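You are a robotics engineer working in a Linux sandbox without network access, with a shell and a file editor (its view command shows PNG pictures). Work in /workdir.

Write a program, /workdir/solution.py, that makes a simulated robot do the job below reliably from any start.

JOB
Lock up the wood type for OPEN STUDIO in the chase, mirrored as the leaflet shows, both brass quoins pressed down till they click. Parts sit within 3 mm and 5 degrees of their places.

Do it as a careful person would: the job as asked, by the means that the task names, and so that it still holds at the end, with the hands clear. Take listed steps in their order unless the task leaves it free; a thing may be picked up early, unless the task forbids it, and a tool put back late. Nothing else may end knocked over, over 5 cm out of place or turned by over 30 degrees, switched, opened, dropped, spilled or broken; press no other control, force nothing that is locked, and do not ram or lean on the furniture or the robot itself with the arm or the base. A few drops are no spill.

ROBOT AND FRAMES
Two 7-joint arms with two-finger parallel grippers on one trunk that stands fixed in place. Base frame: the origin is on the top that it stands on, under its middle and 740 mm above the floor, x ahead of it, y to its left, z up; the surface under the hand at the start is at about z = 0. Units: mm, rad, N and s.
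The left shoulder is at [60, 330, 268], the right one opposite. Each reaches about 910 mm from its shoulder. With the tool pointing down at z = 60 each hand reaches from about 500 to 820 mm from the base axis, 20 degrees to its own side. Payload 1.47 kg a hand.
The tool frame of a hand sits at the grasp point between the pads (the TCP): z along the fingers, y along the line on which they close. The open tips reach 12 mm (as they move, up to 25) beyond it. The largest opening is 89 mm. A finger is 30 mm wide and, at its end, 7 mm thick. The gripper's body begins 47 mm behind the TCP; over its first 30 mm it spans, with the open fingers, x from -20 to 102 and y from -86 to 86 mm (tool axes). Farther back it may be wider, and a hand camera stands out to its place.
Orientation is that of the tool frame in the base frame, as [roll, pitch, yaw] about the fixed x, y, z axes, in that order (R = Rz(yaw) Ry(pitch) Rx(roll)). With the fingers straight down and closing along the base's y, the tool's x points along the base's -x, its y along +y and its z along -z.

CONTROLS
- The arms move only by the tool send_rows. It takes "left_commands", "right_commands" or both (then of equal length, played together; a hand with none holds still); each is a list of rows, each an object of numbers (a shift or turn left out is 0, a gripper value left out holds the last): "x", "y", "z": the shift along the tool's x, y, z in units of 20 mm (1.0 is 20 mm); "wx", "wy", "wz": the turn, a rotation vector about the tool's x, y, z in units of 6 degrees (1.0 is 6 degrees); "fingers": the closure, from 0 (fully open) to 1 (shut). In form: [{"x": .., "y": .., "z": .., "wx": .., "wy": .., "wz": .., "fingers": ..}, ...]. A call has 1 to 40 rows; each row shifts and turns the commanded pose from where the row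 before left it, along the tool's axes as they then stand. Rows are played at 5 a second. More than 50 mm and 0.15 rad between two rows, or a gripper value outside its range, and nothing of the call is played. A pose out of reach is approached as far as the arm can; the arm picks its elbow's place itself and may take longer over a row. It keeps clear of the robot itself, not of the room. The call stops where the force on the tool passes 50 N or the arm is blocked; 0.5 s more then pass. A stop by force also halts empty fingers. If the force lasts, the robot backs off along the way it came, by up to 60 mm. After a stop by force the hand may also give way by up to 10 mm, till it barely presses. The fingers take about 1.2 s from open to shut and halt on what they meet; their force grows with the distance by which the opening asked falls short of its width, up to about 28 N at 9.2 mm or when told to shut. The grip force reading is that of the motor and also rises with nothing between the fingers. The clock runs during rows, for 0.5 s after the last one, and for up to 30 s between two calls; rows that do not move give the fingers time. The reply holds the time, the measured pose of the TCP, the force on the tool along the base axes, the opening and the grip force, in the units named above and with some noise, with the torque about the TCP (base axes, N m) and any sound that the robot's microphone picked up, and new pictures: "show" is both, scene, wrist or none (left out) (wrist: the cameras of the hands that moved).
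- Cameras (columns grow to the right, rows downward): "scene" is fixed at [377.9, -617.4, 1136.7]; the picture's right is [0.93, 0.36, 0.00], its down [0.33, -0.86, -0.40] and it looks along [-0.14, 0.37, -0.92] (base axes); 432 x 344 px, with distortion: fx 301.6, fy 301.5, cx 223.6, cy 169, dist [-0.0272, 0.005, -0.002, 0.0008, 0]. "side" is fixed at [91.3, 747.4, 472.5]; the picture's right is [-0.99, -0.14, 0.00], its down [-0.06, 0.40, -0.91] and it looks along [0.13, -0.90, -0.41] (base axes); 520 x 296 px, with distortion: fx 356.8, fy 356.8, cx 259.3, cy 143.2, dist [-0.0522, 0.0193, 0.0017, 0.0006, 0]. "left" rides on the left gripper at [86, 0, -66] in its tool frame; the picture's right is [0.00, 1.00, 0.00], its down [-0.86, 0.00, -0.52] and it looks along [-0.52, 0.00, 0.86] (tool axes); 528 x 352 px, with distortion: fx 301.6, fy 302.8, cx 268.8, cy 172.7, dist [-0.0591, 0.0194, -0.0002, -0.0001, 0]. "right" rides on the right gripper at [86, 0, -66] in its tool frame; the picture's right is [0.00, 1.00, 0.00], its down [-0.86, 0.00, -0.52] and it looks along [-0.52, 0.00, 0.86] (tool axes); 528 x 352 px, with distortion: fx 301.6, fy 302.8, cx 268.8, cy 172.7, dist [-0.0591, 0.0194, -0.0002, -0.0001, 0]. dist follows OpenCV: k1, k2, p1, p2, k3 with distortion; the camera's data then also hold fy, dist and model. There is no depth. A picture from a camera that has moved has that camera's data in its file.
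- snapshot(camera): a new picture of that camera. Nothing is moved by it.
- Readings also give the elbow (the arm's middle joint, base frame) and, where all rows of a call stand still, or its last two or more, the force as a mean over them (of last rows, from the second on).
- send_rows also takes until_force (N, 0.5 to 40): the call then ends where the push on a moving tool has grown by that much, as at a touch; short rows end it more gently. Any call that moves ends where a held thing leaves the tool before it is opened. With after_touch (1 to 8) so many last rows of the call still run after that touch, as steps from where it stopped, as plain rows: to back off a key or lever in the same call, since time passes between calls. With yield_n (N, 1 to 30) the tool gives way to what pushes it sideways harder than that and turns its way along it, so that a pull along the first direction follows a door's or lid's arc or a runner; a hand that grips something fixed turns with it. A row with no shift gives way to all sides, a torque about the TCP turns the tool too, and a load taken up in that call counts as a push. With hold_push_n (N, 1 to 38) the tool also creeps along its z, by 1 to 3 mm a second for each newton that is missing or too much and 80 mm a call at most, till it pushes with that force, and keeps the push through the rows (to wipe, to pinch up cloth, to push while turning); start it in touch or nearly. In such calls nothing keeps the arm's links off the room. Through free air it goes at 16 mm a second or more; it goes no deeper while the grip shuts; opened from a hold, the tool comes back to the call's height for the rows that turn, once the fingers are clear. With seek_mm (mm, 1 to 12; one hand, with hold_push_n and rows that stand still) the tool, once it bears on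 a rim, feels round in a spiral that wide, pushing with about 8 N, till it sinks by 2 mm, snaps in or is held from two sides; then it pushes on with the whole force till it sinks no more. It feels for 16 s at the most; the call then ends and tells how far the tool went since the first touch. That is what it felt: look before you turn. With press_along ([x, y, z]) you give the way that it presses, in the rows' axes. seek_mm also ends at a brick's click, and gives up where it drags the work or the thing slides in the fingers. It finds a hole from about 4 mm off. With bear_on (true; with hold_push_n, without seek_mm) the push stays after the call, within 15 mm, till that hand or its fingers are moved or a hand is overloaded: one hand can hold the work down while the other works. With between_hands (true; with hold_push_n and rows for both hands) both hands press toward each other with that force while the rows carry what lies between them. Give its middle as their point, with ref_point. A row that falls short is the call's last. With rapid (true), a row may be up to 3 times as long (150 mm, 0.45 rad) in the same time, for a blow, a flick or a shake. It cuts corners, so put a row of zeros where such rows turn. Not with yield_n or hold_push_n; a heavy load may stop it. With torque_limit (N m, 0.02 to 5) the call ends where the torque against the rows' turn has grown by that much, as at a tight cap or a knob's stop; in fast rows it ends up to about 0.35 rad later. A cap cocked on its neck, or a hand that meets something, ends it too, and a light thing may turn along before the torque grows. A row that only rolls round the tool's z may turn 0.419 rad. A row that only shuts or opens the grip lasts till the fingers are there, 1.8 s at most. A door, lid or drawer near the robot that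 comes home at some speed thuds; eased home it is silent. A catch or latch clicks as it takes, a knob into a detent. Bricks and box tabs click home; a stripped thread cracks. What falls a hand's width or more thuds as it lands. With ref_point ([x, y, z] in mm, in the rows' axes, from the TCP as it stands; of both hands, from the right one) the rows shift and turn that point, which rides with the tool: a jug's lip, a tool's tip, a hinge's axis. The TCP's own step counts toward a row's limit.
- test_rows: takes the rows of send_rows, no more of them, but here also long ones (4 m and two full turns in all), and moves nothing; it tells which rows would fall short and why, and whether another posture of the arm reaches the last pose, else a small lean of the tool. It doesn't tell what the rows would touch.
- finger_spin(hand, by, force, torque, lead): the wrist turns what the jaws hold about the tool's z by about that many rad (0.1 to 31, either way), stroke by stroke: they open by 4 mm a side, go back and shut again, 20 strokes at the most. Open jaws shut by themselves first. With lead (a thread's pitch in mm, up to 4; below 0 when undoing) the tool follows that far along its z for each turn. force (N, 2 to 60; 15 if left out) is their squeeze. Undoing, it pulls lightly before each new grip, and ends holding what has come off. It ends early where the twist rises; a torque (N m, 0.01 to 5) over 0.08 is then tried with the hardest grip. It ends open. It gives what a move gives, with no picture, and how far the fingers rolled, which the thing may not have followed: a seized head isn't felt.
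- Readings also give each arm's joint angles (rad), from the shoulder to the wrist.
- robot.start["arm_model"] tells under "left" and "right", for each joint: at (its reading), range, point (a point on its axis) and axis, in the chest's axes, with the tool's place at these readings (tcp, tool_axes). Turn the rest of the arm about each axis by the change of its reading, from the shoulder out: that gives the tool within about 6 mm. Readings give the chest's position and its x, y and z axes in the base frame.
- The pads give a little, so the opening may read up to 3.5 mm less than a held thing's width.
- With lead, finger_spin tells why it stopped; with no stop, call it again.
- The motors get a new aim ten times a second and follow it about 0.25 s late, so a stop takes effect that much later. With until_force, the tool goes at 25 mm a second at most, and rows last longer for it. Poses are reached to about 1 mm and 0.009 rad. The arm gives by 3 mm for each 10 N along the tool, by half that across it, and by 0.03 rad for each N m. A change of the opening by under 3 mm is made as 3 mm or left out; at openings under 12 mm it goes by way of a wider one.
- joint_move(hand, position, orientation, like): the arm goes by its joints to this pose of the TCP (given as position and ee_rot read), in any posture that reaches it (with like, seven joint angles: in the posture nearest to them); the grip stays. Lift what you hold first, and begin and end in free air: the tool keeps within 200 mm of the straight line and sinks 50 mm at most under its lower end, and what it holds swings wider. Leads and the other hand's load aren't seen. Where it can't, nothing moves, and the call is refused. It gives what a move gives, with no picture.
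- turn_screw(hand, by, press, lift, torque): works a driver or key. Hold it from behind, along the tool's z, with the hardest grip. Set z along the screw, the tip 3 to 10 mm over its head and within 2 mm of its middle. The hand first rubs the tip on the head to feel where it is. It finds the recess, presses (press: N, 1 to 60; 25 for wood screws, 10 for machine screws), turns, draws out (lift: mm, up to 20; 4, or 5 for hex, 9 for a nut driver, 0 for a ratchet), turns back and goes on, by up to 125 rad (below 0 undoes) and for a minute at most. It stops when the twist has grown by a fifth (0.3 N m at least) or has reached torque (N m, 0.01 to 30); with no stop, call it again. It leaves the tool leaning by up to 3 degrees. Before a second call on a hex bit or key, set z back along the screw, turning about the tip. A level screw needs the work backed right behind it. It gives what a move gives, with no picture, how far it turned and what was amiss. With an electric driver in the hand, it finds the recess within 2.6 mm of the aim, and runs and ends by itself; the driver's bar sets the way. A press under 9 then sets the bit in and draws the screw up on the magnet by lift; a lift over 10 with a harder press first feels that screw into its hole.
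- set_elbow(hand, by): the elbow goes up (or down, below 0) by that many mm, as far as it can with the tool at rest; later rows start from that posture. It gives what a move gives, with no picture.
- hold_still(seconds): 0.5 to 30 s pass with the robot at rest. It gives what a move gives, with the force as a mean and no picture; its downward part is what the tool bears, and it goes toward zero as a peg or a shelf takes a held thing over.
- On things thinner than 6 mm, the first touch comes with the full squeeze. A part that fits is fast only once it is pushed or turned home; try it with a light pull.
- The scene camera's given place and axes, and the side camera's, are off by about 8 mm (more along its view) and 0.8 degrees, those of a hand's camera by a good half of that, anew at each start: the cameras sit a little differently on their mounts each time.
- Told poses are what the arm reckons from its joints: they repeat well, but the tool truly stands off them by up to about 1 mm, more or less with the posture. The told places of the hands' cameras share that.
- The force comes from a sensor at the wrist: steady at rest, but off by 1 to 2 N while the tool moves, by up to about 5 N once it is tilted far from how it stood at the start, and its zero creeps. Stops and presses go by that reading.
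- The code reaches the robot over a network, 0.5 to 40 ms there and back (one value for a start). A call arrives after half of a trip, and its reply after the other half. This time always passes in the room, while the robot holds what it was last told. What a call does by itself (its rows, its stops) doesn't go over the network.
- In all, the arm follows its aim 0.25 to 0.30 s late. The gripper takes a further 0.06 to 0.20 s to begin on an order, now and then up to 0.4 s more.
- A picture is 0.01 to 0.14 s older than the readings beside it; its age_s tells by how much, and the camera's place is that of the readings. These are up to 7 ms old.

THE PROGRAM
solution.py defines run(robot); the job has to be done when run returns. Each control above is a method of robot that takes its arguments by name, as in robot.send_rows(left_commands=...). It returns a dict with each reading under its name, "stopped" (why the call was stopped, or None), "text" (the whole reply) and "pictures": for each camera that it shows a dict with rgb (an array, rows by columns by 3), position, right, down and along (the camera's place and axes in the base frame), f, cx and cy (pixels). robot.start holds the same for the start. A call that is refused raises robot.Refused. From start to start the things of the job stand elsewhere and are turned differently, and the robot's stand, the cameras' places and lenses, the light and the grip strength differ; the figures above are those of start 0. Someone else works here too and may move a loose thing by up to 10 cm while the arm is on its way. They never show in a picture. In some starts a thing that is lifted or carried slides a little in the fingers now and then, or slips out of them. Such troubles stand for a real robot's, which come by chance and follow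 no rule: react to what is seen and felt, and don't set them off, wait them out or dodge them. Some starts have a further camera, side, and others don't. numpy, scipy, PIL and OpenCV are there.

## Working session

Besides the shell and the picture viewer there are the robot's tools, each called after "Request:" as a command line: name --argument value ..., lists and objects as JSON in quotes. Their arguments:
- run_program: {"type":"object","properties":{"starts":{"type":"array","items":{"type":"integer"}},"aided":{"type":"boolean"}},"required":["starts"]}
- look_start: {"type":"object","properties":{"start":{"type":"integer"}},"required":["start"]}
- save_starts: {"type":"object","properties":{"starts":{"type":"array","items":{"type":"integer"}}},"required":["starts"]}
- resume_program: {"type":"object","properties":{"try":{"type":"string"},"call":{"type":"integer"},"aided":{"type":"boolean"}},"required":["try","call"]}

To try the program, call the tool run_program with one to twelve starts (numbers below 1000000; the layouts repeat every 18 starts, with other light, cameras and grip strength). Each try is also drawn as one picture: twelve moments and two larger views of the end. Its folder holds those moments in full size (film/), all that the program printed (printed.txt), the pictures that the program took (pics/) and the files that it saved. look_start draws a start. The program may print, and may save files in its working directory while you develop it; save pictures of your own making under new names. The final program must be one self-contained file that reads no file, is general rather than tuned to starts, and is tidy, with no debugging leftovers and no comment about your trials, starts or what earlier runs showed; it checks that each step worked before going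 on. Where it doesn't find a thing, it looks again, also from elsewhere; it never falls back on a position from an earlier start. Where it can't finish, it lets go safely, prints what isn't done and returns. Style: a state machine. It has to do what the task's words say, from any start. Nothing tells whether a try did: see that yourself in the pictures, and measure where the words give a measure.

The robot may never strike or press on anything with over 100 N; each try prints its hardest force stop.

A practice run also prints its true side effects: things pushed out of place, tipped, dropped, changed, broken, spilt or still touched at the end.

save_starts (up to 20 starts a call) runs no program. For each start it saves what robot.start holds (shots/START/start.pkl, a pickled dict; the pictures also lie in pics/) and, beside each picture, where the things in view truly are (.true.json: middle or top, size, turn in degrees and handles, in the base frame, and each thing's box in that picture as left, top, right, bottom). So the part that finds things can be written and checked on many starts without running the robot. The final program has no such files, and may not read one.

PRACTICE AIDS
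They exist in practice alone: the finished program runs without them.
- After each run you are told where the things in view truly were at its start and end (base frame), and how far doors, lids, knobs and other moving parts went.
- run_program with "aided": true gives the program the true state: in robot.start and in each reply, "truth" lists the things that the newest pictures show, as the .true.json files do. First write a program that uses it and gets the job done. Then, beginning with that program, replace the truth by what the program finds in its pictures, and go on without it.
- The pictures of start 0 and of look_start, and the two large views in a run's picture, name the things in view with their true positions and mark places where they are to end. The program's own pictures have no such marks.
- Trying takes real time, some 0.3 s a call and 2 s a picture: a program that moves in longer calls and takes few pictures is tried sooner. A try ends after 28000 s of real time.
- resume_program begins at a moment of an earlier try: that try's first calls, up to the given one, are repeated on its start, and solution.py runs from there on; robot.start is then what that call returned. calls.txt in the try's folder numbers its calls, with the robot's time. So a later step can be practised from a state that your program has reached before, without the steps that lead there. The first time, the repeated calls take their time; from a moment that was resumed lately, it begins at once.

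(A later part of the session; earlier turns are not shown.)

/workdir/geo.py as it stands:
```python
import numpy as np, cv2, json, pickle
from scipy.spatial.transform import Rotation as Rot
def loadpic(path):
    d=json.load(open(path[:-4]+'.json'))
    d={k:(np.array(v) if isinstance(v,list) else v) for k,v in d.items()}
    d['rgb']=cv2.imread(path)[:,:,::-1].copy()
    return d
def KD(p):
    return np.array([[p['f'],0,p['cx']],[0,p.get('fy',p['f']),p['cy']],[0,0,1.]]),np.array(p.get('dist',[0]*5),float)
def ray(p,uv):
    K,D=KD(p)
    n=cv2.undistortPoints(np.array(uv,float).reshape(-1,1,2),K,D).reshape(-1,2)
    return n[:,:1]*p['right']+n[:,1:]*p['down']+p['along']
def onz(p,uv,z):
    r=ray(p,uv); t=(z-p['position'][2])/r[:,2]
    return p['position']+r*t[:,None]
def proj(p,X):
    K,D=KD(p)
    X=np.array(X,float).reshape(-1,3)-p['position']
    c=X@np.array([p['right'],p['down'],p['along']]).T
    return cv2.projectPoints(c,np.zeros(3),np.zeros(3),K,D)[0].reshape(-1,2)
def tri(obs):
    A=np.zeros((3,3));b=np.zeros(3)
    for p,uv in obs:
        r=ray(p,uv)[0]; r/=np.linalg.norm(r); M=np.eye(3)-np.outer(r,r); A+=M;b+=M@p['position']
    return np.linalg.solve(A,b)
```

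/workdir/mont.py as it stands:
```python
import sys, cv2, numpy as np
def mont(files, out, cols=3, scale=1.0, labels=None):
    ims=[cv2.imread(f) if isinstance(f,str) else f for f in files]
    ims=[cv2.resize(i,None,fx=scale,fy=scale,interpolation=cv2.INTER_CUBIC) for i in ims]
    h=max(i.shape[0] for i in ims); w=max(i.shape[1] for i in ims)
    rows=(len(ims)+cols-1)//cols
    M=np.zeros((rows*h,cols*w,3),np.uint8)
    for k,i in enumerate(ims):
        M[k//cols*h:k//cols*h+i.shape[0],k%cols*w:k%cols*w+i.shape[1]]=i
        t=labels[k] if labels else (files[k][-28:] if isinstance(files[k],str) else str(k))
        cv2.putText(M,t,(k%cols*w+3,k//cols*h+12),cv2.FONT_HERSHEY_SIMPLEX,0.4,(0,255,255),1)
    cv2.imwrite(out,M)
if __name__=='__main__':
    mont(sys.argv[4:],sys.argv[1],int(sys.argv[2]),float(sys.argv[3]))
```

View /workdir/runs/019_start2/film.png

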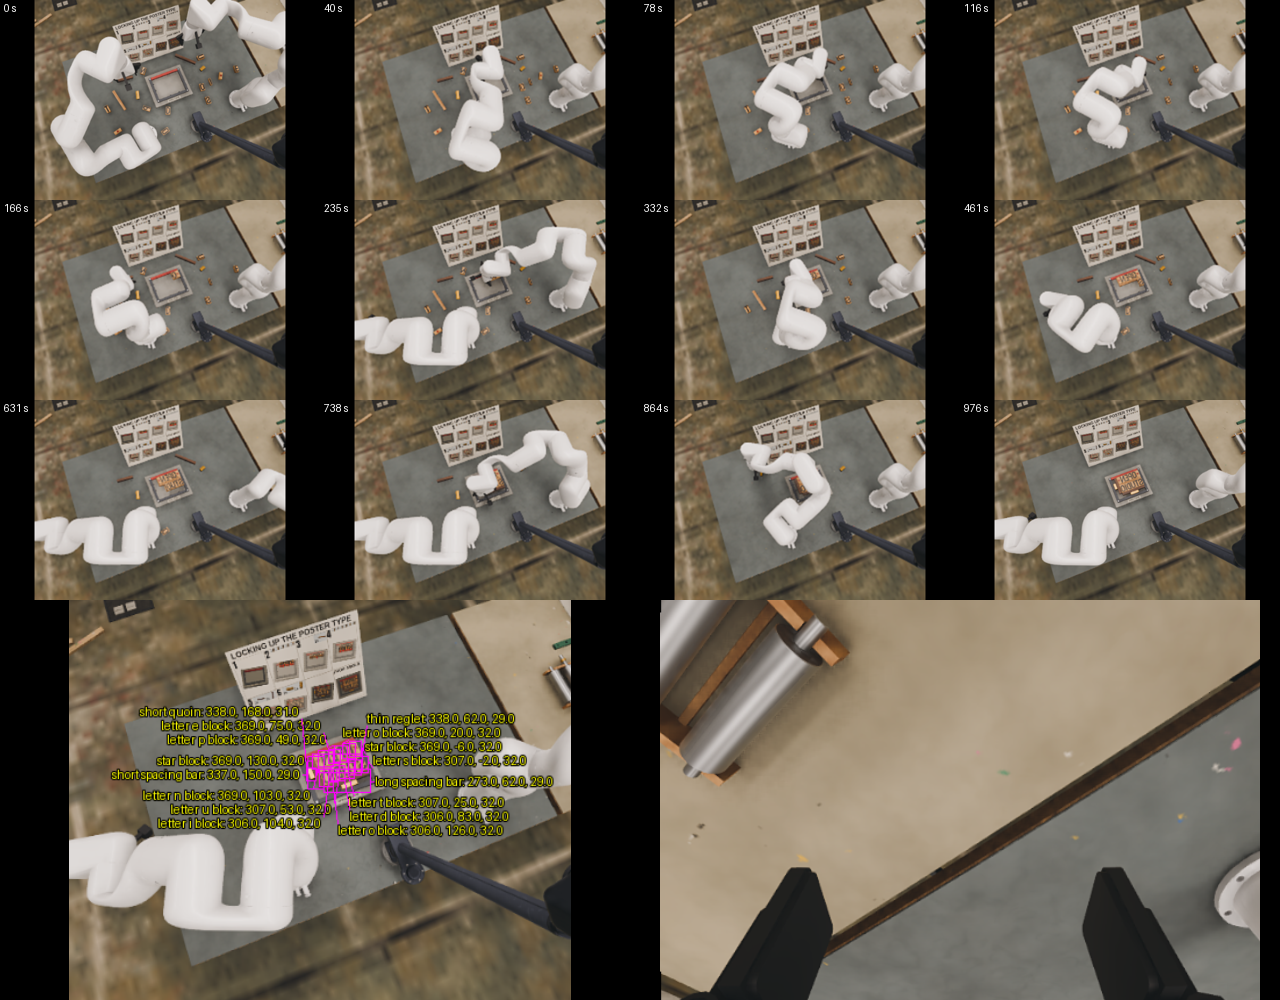

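```bash
cd /workdir && tail -75 runs/019_start2/out.txt | cut -c1-220
```

```text
#363 t=673 SET_IN O [left]
  in hand O moved [-0.   0.1  0.2] turned [ 0.1 -0.1 -0. ] score 0.73 w 49.9
    #368 send_rows left t=682.6 at [288.6, 129.8, 52.2] F [0.2, 1.5, 0.0] w 49.9 stopped in row 14 (left hand): TOUCH  
#370 t=684 PUSH_HOME O [left]
    #376 send_rows left t=694.3 at [276.9, 134.0, 60.8] F [-2.1, 0.4, 0.0] w 3.2 stopped in row 21 (left hand): TOUCH  
  forme D(0.0,-0.3,0.2|0.82) I(0.0,0.0,0.7|0.81) O(0.0,0.0,0.6|0.83) off [ 0.7 -0.9  0. ]
#378 t=698 APPROACH long bar [left]
  long bar at [ 460.9 -108.1    9. ] up [-0. -0.  1.] score 0.79 left w18.00000000000001 o34.000000000000014 lean 0 rest False q [-39.  29. -10.  94.   6.  58. -96.] -> PICK
#380 t=700 PICK long bar [left]
#384 t=708 SET_IN long bar [left]
  in hand long bar moved [0.7 0.  1.4] turned [ 0.   0.2 -0.1] score 0.73 w 18.0
#389 t=714 PUSH_HOME long bar [left]
    #393 joint_move left t=723.3 at [208.3, 699.8, 197.6] F [0.1, 0.1, -0.1] w 88.7   [-68. -11.  -1. 134.   0.  57. 120.]
    #398 send_rows right t=736.7 at [269.8, 102.0, 50.6] F [-0.9, 1.1, -1.0] w 88.7 stopped in row 14 (right hand): TOUCH  
  forme I(0.0,0.0,0.1|0.81) O(0.0,0.0,0.4|0.89) long bar(0.0,-0.1,0.0|0.76) off [ 0.3 -0.1  0. ]
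#400 t=740 PUSH_HOME long bar [right]
    #405 send_rows right t=749.3 at [305.3, 62.4, 52.5] F [-1.7, 0.1, -0.9] w 88.7 stopped in row 12 (right hand): TOUCH  
  forme I(0.0,0.0,0.5|0.81) O(0.0,0.0,0.1|0.81) long bar(-0.4,0.0,0.1|0.72) off [ 0.1 -0.2  0. ]
#407 t=753 APPROACH short bar [right]
    #410 joint_move right t=761.5 at [208.8, -699.8, 197.6] F [-0.3, 0.3, -0.8] w 88.7   [-67. -12.  -1. 134.  -0.  57. -14.]
  short bar at [475.1 342.8   9. ] up [-0. -0.  1.] score 0.79 left w18.0 o34.0 lean 0 rest False q [ 28.  -3. -26. 136.  -2.  46. -83.] -> PICK
#412 t=765 PICK short bar [left]
#416 t=772 SET_IN short bar [left]
  in hand short bar moved [-0.   0.2  0.1] turned [0.  1.1 0.1] score 0.77 w 18.0
#421 t=780 PUSH_HOME short bar [left]
    #427 send_rows left t=791.6 at [276.5, 161.8, 58.6] F [-2.0, 0.1, 0.4] w 4.1 stopped in row 16 (left hand): TOUCH  
  forme O(-0.3,-0.0,0.1|0.83) long bar(-0.4,0.0,0.1|0.72) short bar(-2.7,-0.0,0.2|0.76) off [0.5 0.3 0. ]
#429 t=795 PUSH_HOME short bar [left]
    #432 joint_move left t=801.4 at [211.4, 700.5, 200.9] F [0.1, 0.2, 0.3] w 88.7   [-66. -12.  -2. 134.  -1.  57. -63.]
    #437 send_rows right t=813.4 at [337.0, 117.1, 52.8] F [-0.6, 1.8, -1.0] w 88.7 stopped in row 14 (right hand): TOUCH  
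  forme O(-0.0,-0.6,0.1|0.83) long bar(-0.4,0.0,0.1|0.72) short bar(-0.0,-0.2,0.0|0.79) off [ 0.1 -0.2  0. ]
#439 t=817 INSPECT long quoin [right]
    #440 set_elbow right t=818.7 at [338.0, 150.3, 152.3] F [0.0, -0.1, -0.7] w 88.7   [-102.  -30.  160.   90.    3.   72.   59.]
  forme star(0.0,0.0,0.1|0.82) O(0.0,0.0,0.5|0.84) P(0.0,0.0,0.2|0.81) E(0.0,0.0,0.0|0.85) N(0.0,0.0,0.2|0.80) star(0.0,0.0,0.1|0.80) reglet(0.0,0.0,0.0|0.83) S(0.0,-0.1,0.4|0.86) T(0.0,-0.3,0.3|0.85) U(-0.0,-0.5,0.3|0.8
#442 t=820 APPROACH long quoin [right]
    #445 joint_move right t=829.0 at [210.6, -701.5, 199.2] F [-0.8, 0.3, -0.7] w 88.7   [-67. -11.  -1. 134.  -0.  58.  34.]
  long quoin at [334.3 300.5   7.7] up [-1. -0. -0.] score 0.89 left w56.0 o72.0 lean 20 rest True q [ 11. -35. -36. 163.   0.  49.  84.] -> PICK
#447 t=834 PICK long quoin [left]
#451 t=842 SET_ASIDE long quoin [left]
  in hand long quoin moved [-0.   0.1  0.3] turned [-0.   0.7  0.1] score 0.89 w 56.0
    #455 send_rows left t=850.3 at [536.8, 368.1, 24.0] F [-0.2, 0.6, 0.9] w 56.0 stopped in row 14 (left hand): TOUCH  
#457 t=853 APPROACH long quoin [left]
  long quoin at [529.9 350.3  11. ] up [0. 0. 1.] score 0.90 left w15.400000000000004 o31.400000000000006 lean 0 rest False q [ 107.  -65.  -85.  119.  -65.   82. -114.] -> PICK
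#459 t=862 PICK long quoin [left]
#463 t=869 INSERT long quoin [left]
    #464 set_elbow left t=870.5 at [529.7, 350.1, 97.2] F [-0.2, 0.5, -1.1] w 15.9   [-136.  -16.  133.  126.   17.   44.  145.]
  in hand long quoin moved [ 0. -0.  1.] turned [ 0.1 -0.9 -0. ] score 0.88 w 15.9
#470 t=883 PRESS long quoin [left]
    #473 send_rows left t=891.9 at [255.5, 62.9, 66.3] F [-0.6, 1.4, 2.1] w 0.0 stopped in row 32 (left hand): TOUCH {'heard': 'snap'} 
  forme long bar(-0.4,0.0,0.1|0.72) short bar(-0.0,-0.2,0.0|0.79) long quoin(0.0,0.0,0.0|0.80) off [ 0.1 -0.8  0. ]
#474 t=893 INSPECT short quoin [left]
  forme star(0.0,0.0,0.1|0.85) O(0.0,0.0,0.4|0.87) P(0.0,0.0,0.1|0.87) E(0.0,0.0,0.2|0.87) N(0.0,0.0,0.3|0.82) star(0.0,0.0,0.2|0.76) reglet(0.0,0.0,0.0|0.83) S(0.0,0.0,0.5|0.84) T(0.0,0.0,0.4|0.84) U(0.0,-0.0,0.3|0.85) 
#476 t=895 APPROACH short quoin [left]
    #477 test: left hand would fall short: row 36, 37, 38 (row 36: the arm would meet the other arm; short by 11.0 mm and 0.0 rad; another posture of the arm reaches the last pose)
APPROACH: the left hand finds no way to [ 338. -198.  130.]
#477 t=895 RECOVER short quoin [left]
#479 t=897 APPROACH short quoin [left]
  short quoin at [ 351.5 -192.5    7.7] up [-1.  0. -0.] score 0.88 left w40.0 o56.0 lean 20 rest True q [  88.  -32. -151.   96.    6.   54.   89.] -> PICK
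#483 t=907 PICK short quoin [left]
#487 t=915 SET_ASIDE short quoin [left]
  in hand short quoin moved [-0.   0.1  0.8] turned [ 0.1  0.6 -0. ] score 0.88 w 40.0
    #491 send_rows left t=923.2 at [309.0, -208.8, 24.7] F [0.1, 0.3, 1.0] w 40.0 stopped in row 14 (left hand): TOUCH  
#493 t=926 APPROACH short quoin [left]
    #496 joint_move left t=934.8 at [212.4, 701.8, 202.3] F [0.1, 0.3, -0.1] w 88.7   [ -65.  -11.   -3.  133.   -1.   58. -119.]
  short quoin at [ 290.1 -220.5   11. ] up [-0.  0.  1.] score 0.85 right w15.4 o31.4 lean 0 rest False q [-14. -49.  41. 164.  34.  62.  58.] -> PICK
#498 t=938 PICK short quoin [right]
#502 t=945 INSERT short quoin [right]
    #503 set_elbow right t=946.5 at [290.7, -220.0, 96.6] F [-0.4, 0.3, -1.3] w 15.9   [ 10. -32.  18. 169.  14.  43.  75.]
  in hand short quoin moved [-0.  -0.1  0.7] turned [ 0.   0.5 -0.1] score 0.82 w 15.9
#509 t=958 PRESS short quoin [right]
    #512 send_rows right t=967.9 at [338.0, 168.3, 66.3] F [-0.7, -0.6, 1.3] w 0.0 stopped in row 37 (right hand): TOUCH {'heard': 'snap'} 
  forme short bar(-0.0,-0.2,0.0|0.79) long quoin(0.0,0.0,0.0|0.80) short quoin(0.0,0.0,0.0|0.80) off [-0.1 -0.4  0. ]
#513 t=969 INSPECT short quoin [right]
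  forme star(0.0,0.0,0.1|0.80) O(0.0,0.0,0.4|0.85) P(-0.1,0.0,0.2|0.80) E(-0.0,-0.0,0.1|0.83) N(-0.2,-0.0,0.1|0.80) star(-0.1,-0.0,0.1|0.78) reglet(0.0,0.0,0.0|0.83) S(0.0,0.0,0.3|0.87) T(0.0,-0.1,0.5|0.84) U(-0.0,-0.3,0
#515 t=971 FINISH short quoin [right]
```

```bash
cd /workdir && cat src/b_models.py; cat show.py | head -50
```

```text
# ------------------------------------------------------------------------------------ what things look like

WARM, COLD, RED, DARK, LIGHT, BROWN = range(6)
# For each kind of edge: two mixes of log colours, at least one of which is greater inside it than outside.
POLARITY = np.array([[(1, 0, -1)] * 2, [(-1, 0, 1)] * 2, [(1, -1, 0)] * 2, [(0, -1, 0)] * 2, [(0, 1, 0)] * 2,
                     [(1, -1, 0), (0, -0.3, 0)]])


@dataclass
class Edges:
    """Points along edges, with the normals of the two faces that meet there."""
    point: np.ndarray
    tangent: np.ndarray
    first: np.ndarray
    second: np.ndarray
    style: np.ndarray
    crease: np.ndarray

    @staticmethod
    def join(pieces):
        return Edges(*(np.concatenate(column) for column in zip(*(vars(e).values() for e in pieces))))

    @staticmethod
    def line(a, b, first, second, style, spacing, crease=False):
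        a, b = np.array(a, float), np.array(b, float)
        count = max(1, int(round(np.linalg.norm(b - a) / spacing)))
        point = a + (b - a) * ((np.arange(count) + 0.5) / count)[:, None]
        return Edges(point, *(np.tile(v, (count, 1)) for v in (unit(b - a), first, second)),
                     np.full(count, style), np.full(count, crease))

    @staticmethod
    def prism(ring, low, high, style, spacing):
        """The level edges of an upright prism; its matter lies to the left of the ring's way round."""
        ring = np.c_[ring, np.zeros(len(ring))]
        pieces = []
        for a, b in zip(ring, np.roll(ring, -1, 0)):
            side = np.cross(unit(b - a), Z)
            pieces.append(Edges.line(a + high * Z, b + high * Z, Z, side, style, spacing))
            pieces.append(Edges.line(a + low * Z, b + low * Z, side, -Z, style, spacing))
        return Edges.join(pieces)

    @staticmethod
    def solid(faces, style, spacing):
        """The edges of a solid whose faces run counterclockwise, seen from outside."""
        sides = {(tuple(a), tuple(b)): unit(np.cross(face[1] - face[0], face[2] - face[1]))
                 for face in faces for a, b in zip(face, np.roll(face, -1, 0))}
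        return Edges.join([Edges.line(a, b, normal, sides[b, a], style, spacing, True)
                           for (a, b), normal in sides.items() if a < b])

    def placed(self, pose):
        rotation = pose[:3, :3].T
        return Edges(apply(pose, self.point), self.tangent @ rotation, self.first @ rotation,
                     self.second @ rotation, self.style, self.crease)

    def only(self, keep):
        return Edges(*(column[keep] for column in vars(self).values()))


def rectangle(x0, y0, x1, y1):
    return np.array([(x0, y0), (x1, y0), (x1, y1), (x0, y1)], float)


def rounded(*corners):
    """A ring through corners given as (x, y) or (x, y, radius)."""
    points, ring = np.array([corner[:2] for corner in corners], float), []
    for corner, before, at, after in zip(corners, np.roll(points, 1, 0), points, np.roll(points, -1, 0)):
        radius = corner[2] if len(corner) > 2 else 0
        for t in np.linspace(0, np.pi / 2, 2 + int(radius / 2)) if radius else [0]:
            point = at + radius * (unit(before - at) * (1 - np.sin(t)) + unit(after - at) * (1 - np.cos(t)))
            if not ring or min(np.linalg.norm(point - ring[k]) for k in (0, -1)) > 0.8:
                ring.append(point)
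    return np.array(ring)


def with_half_turn(*corners):
    """The ring made of these corners and their half turn about the middle."""
    return rounded(*corners, *((-c[0], -c[1], *c[2:]) for c in corners))


# The raised, mirrored faces of the type, with y toward the top of the letter.
GLYPHS = {
    'star': [np.array([(4.6 if k % 2 else 9.8) * direction(90 + 30 * k)[:2] for k in range(12)])],
    'O': [with_half_turn((13.1, -22.4, 13), (13.1, 22.4, 13)), with_half_turn((6.3, 16, 6.2), (6.3, -16, 6.2))],
    'P': [rounded((4.8, -22.4), (11.7, -22.4), (11.7, 22.4), (-11.7, 22.4, 13), (-11.7, -6.2, 13), (4.8, -6.2)),
          rounded((4.8, 0.2), (-4.9, 0.2, 6), (-4.9, 16, 6), (4.8, 16))],
    'E': [rounded((-10.5, -22.4), (10.5, -22.4), (10.5, 22.4), (-10.5, 22.4), (-10.5, 16), (3.8, 16), (3.8, 3.1),
                  (-7.2, 3.1), (-7.2, -3.1), (3.8, -3.1), (3.8, -16), (-10.5, -16))],
    'N': [with_half_turn((-14.1, -22.4), (-6.5, -22.4), (7.3, 7.3), (7.3, -22.4), (14.1, -22.4))],
    'S': [with_half_turn((-11.9, -22.4, 11.8), (11.9, -22.4, 11.8), (11.9, -8), (5.5, -8), (5.5, -16, 5.4),
                         (-5.5, -16, 5.4), (-5.5, -3.9, 5.5), (11.9, -2.3, 11.5))],
    'T': [rounded((-3.4, -22.4), (3.4, -22.4), (3.4, 16), (11.2, 16), (11.2, 22.4), (-11.2, 22.4), (-11.2, 16),
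                  (-3.4, 16))],
    'U': [rounded((-13.6, -22.4, 13.5), (13.6, -22.4, 13.5), (13.6, 22.4), (6.8, 22.4), (6.8, -16, 6.7),
                  (-6.8, -16, 6.7), (-6.8, 22.4), (-13.6, 22.4))],
    'D': [rounded((-12.6, -22.4, 13), (12.6, -22.4), (12.6, 22.4), (-12.6, 22.4, 13)),
          rounded((5.8, -16), (-5.8, -16, 7), (-5.8, 16, 7), (5.8, 16))],
    'I': [rectangle(-3.4, -22.4, 3.4, 22.4)],
}
RELIEF = 3.0


class Kind:
    """A sort of part. Its frame lies in its middle: x across it, y along it, z up as it stands in the chase."""

    def __init__(self, name, stuff, size, reversible=True, taper=None):
        self.name, self.stuff, self.size = name, stuff, np.array(size, float)
        self.glyph = GLYPHS.get(name, [])
        x, y, z = self.size / 2
        self.box = Box(np.eye(4), self.size / 2)
        top = z - RELIEF if self.glyph else z
        self.body = Box.between((-x, -y, -z), (x, y, top))
        aside, ahead, rise = taper or (0, 0, 0)
        levels = [(x - aside, y - ahead, -z)] + [(x, y, rise - z)] * bool(taper) + [(x, y, top)]
        rings = np.array([np.c_[rectangle(-a, -b, a, b), np.full(4, height)] for a, b, height in levels])
        self.corners = rings.reshape(-1, 3)
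        self.faces = [rings[0, ::-1], rings[-1]] + [np.array([low[k - 1], low[k], high[k], high[k - 1]])
                                                    for low, high in zip(rings, rings[1:]) for k in range(4)]
        self.core = Box(self.body.pose, self.body.half - 2).surface(6)
        style = BROWN if stuff == 'dark' else WARM
        self.edges = Edges.join([Edges.solid(self.faces, style, 2.5 + y / 40)] +
                                [Edges.prism(ring, top, z, RED if name == 'star' else COLD, 2.5)
                                 for ring in self.glyph])
        self.face = np.zeros((4 * int(size[1]), 4 * int(size[0])), np.uint8)
        cv2.fillPoly(self.face, [np.int32((ring + (x, y)) * 4) for ring in self.glyph], 1)
        rolls = [0] if self.glyph or taper else [0, 180] if x != z else [0, 90, 180, 270]
        self.alike = [turn(Z, yaw) @ turn(Y, roll) for yaw in ([0, 180] if reversible else [0]) for roll in rolls]
        self.rests = []
        for rest in [turn(Y, roll) for roll in (0, 90, -90, 180)] + [turn(X, a) for a in (90, -90) if y < 30]:
            if not any((rest @ same)[2] @ known[2] > 0.5 for known in self.rests for same in self.alike):
                self.rests.append(rest)

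    def extent(self, pose):
        """The part's size along the axes in which the pose is given."""
        return np.abs(pose[:3, :3]) @ self.size

    def nearest_alike(self, pose, other):
        """Of the poses that look like this one, the nearest to the other."""
        return min((pose @ same for same in self.alike), key=lambda option: angle_between(option, other))

    def upright(self, pose):
        return max((pose @ same)[2, 2] for same in self.alike) > 0.8

    def unhidden(self, pose, eye):
        """Which edge points the part itself leaves in sight."""
        points, eye = self.edges.point, apply(inverse(pose), eye)
        if not self.glyph:
            return np.ones(len(points), bool)
        seen = ~Box(self.body.pose, self.body.half - 0.2).hides(points, eye)
        top = self.size[2] / 2
        if eye[2] > top + 10:
            crossing = points + (eye - points) * ((top - points[:, 2]) / (eye[2] - points[:, 2]))[:, None]
            column, row = np.int32(4 * (crossing + self.size / 2)[:, :2]).T
            within = (column >= 0) & (column < self.face.shape[1]) & (row >= 0) & (row < self.face.shape[0])
            within &= (points[:, 2] < top - 1) & (self.edges.style == WARM)
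            seen[within] &= self.face[row[within], column[within]] == 0
        return seen


BLOCK_LENGTH, BLOCK_HEIGHT = 50.0, 23.0
BLOCKS = {name: Kind(name, 'wood', (width, BLOCK_LENGTH, BLOCK_HEIGHT), reversible=name not in 'PETUD')
          for name, width in dict(star=21.6, O=30, P=27, E=25, N=32, S=28, T=26, U=31, D=29, I=13).items()}
REGLET = Kind('reglet', 'wood', (12, 158, 18))
LONG_BAR = Kind('long bar', 'dark', (18, 158, 18))
SHORT_BAR = Kind('short bar', 'dark', (18, 112, 18))
LONG_QUOIN = Kind('long quoin', 'brass', (15.4, 56, 22), taper=(1.8, 2.2, 7))
SHORT_QUOIN = Kind('short quoin', 'brass', (15.4, 40, 22), taper=(1.8, 2.2, 7))
KINDS = [*BLOCKS.values(), REGLET, LONG_BAR, SHORT_BAR, LONG_QUOIN, SHORT_QUOIN]

# The chase's frame: x to the right and y toward the red head bar, as the leaflet draws it,
# with the origin on the stone, in the inner corner where the type is packed.
WIDTH, DEPTH, WALL, WALL_HEIGHT = 192.5, 147.0, 16.0, 14.0
STONE_HEIGHT, RIM = 20.0, (22.0, 26.0)
LUG = 5.0
LUGS = [Box.between((x - 2.5, -DEPTH, 0), (x + 2.5, LUG - DEPTH, WALL_HEIGHT)) for x in (-48, -110)]
LUGS += [Box.between((-WIDTH, y - 2.5, 0), (LUG - WIDTH, y + 2.5, WALL_HEIGHT)) for y in (-33, -79)]
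WALLS = [Box.between((-WIDTH - WALL, 0, 0), (WALL, WALL, WALL_HEIGHT)),
         Box.between((-WIDTH - WALL, -DEPTH - WALL, 0), (WALL, -DEPTH, WALL_HEIGHT)),
         Box.between((0, -DEPTH, 0), (WALL, 0, WALL_HEIGHT)),
         Box.between((-WIDTH - WALL, -DEPTH, 0), (-WIDTH, 0, WALL_HEIGHT))]
STONE = Box.between((-WIDTH - WALL - RIM[0], -DEPTH - WALL - RIM[1], -STONE_HEIGHT), (WALL + RIM[0], WALL + RIM[1], 0))
CHASE_MIDDLE = np.array([-WIDTH / 2, -DEPTH / 2, 0])


def chase_edges():
    pieces = [Edges.prism(rectangle(-WIDTH - WALL, -DEPTH - WALL, WALL, WALL), 0, WALL_HEIGHT, DARK, 6),
              Edges.prism(rectangle(-WIDTH, -DEPTH, 0, 0)[::-1], 0, WALL_HEIGHT, DARK, 6)]
    for x in (-WIDTH, 0):
        outward = np.sign(x + 1) * 1e-3 * X - Z
        pieces.append(Edges.line((x, 2, WALL_HEIGHT), (x, WALL - 2, WALL_HEIGHT), Z, outward, RED, 3))
    circle = np.array([4.2 * direction(a)[:2] for a in range(0, 360, 45)])
    for centre in rectangle(-WIDTH - WALL / 2, -DEPTH - WALL / 2, WALL / 2, WALL / 2):
        pieces.append(Edges.prism(circle + centre, WALL_HEIGHT, WALL_HEIGHT + 0.4, LIGHT, 6))
    edges = Edges.join(pieces)
    return edges.only(np.min([lug.gap(edges.point) for lug in LUGS], 0) > 4)


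CHASE_EDGES = chase_edges()

# The leaflet's frame: on the table at the middle of its foot, x pointing away from its reader.
SHEET_WIDTH, SHEET_LENGTH = 420.0, 297.0
SHEET_PLANE = shift(z=5) @ turn(Y, -59.7)
LEAFLET = [Box.between((0, -SHEET_WIDTH / 2, -6), (SHEET_LENGTH, SHEET_WIDTH / 2, 0), SHEET_PLANE),
           Box.between((0, -SHEET_WIDTH / 2, 0), (193, SHEET_WIDTH / 2, 4)),
           Box.between((0, -130, -160), (SHEET_LENGTH, 130, 0), SHEET_PLANE)]
SHEET_EDGES = Edges.prism(rectangle(0, -SHEET_WIDTH / 2, SHEET_LENGTH, SHEET_WIDTH / 2), -0.5, 0, LIGHT, 10)
SHEET_EDGES = SHEET_EDGES.placed(SHEET_PLANE)

"""show.py run idx... : overlays; idx = index in log (negative ok) or '#n' call number"""
import sys, glob, pickle, json, numpy as np, cv2
from lib import *
from geo import loadpic
from mont import mont
def load(run):
    r, _, st = str(run).partition(':')
    d = glob.glob(f'runs/{int(r):03d}_start{st or "*"}')[0]
    log = pickle.load(open(d + '/log.pkl', 'rb'))
    pics = sorted((f for f in glob.glob(d + '/pics/*.png') if not f.split('/')[-1].startswith('000') and ('left' in f.split('/')[-1] or 'right' in f.split('/')[-1])), key=lambda f: int(f.split('/')[-1].split('_')[0]))
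    return d, log, pics[len(pics) - len(log):] if len(pics) == len(log) + 1 else pics
KN = {k.name: k for k in KINDS}
def picture(f):
    j = json.load(open(f[:-4] + '.json')); j['rgb'] = cv2.imread(f)[..., ::-1].copy(); return j
def view_of(e, f):
    return View(picture(f), e['pose'])
def draw(img, v, kind, pose, col, s):
    e, o = v.visible_edges(kind.edges.placed(pose).only(kind.unhidden(pose, v.eye)))
    for p in v.project(e.point): cv2.circle(img, tuple(np.int32((p + .5) * s - .5)), 1, col, -1)
def overlay(e, f, after=None, s=2, plain=False):
    v = view_of(e, f); img = cv2.resize(picture(f)['rgb'], None, fx=s, fy=s, interpolation=cv2.INTER_CUBIC)
    if plain: return img
    a = after or e
    for n, p, sc, g in a['loose']: draw(img, v, KN[n], p, (0, 255, 0), s)
    for sl, x in zip(forme(), a['slots']):
        if x: draw(img, v, sl.kind, x[0], (0, 255, 255), s)
    if a['load']: draw(img, v, KN[a['load'][0]], e['tool'] @ a['load'][1], (255, 0, 255), s)
    return img
if __name__ == '__main__':
    d, log, pics = load(sys.argv[1]); args = sys.argv[2:]; plain = 'plain' in args; args = [a for a in args if a != 'plain']
    if not args:
        print(len(log), len(pics)); print(' '.join(f"{i}:#{e['n']}" for i, e in enumerate(log))); sys.exit()
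    ims, labels = [], []
    for a in args:
        i = next(k for k, e in enumerate(log) if e['n'] >= int(a[1:])) if a[0] == 'n' else int(a)
        f = log[i].get('file') or pics[i]
        ims.append(np.ascontiguousarray(overlay(log[i], f, log[i].get('after'), plain=plain)[..., ::-1])); labels.append(f"{i} #{log[i]['n']} {f.split('/')[-1]}")
    mont(ims, 'v/show.png', 2 if len(ims) > 1 else 1, 1 if len(ims) < 3 else 0.75, labels)
```

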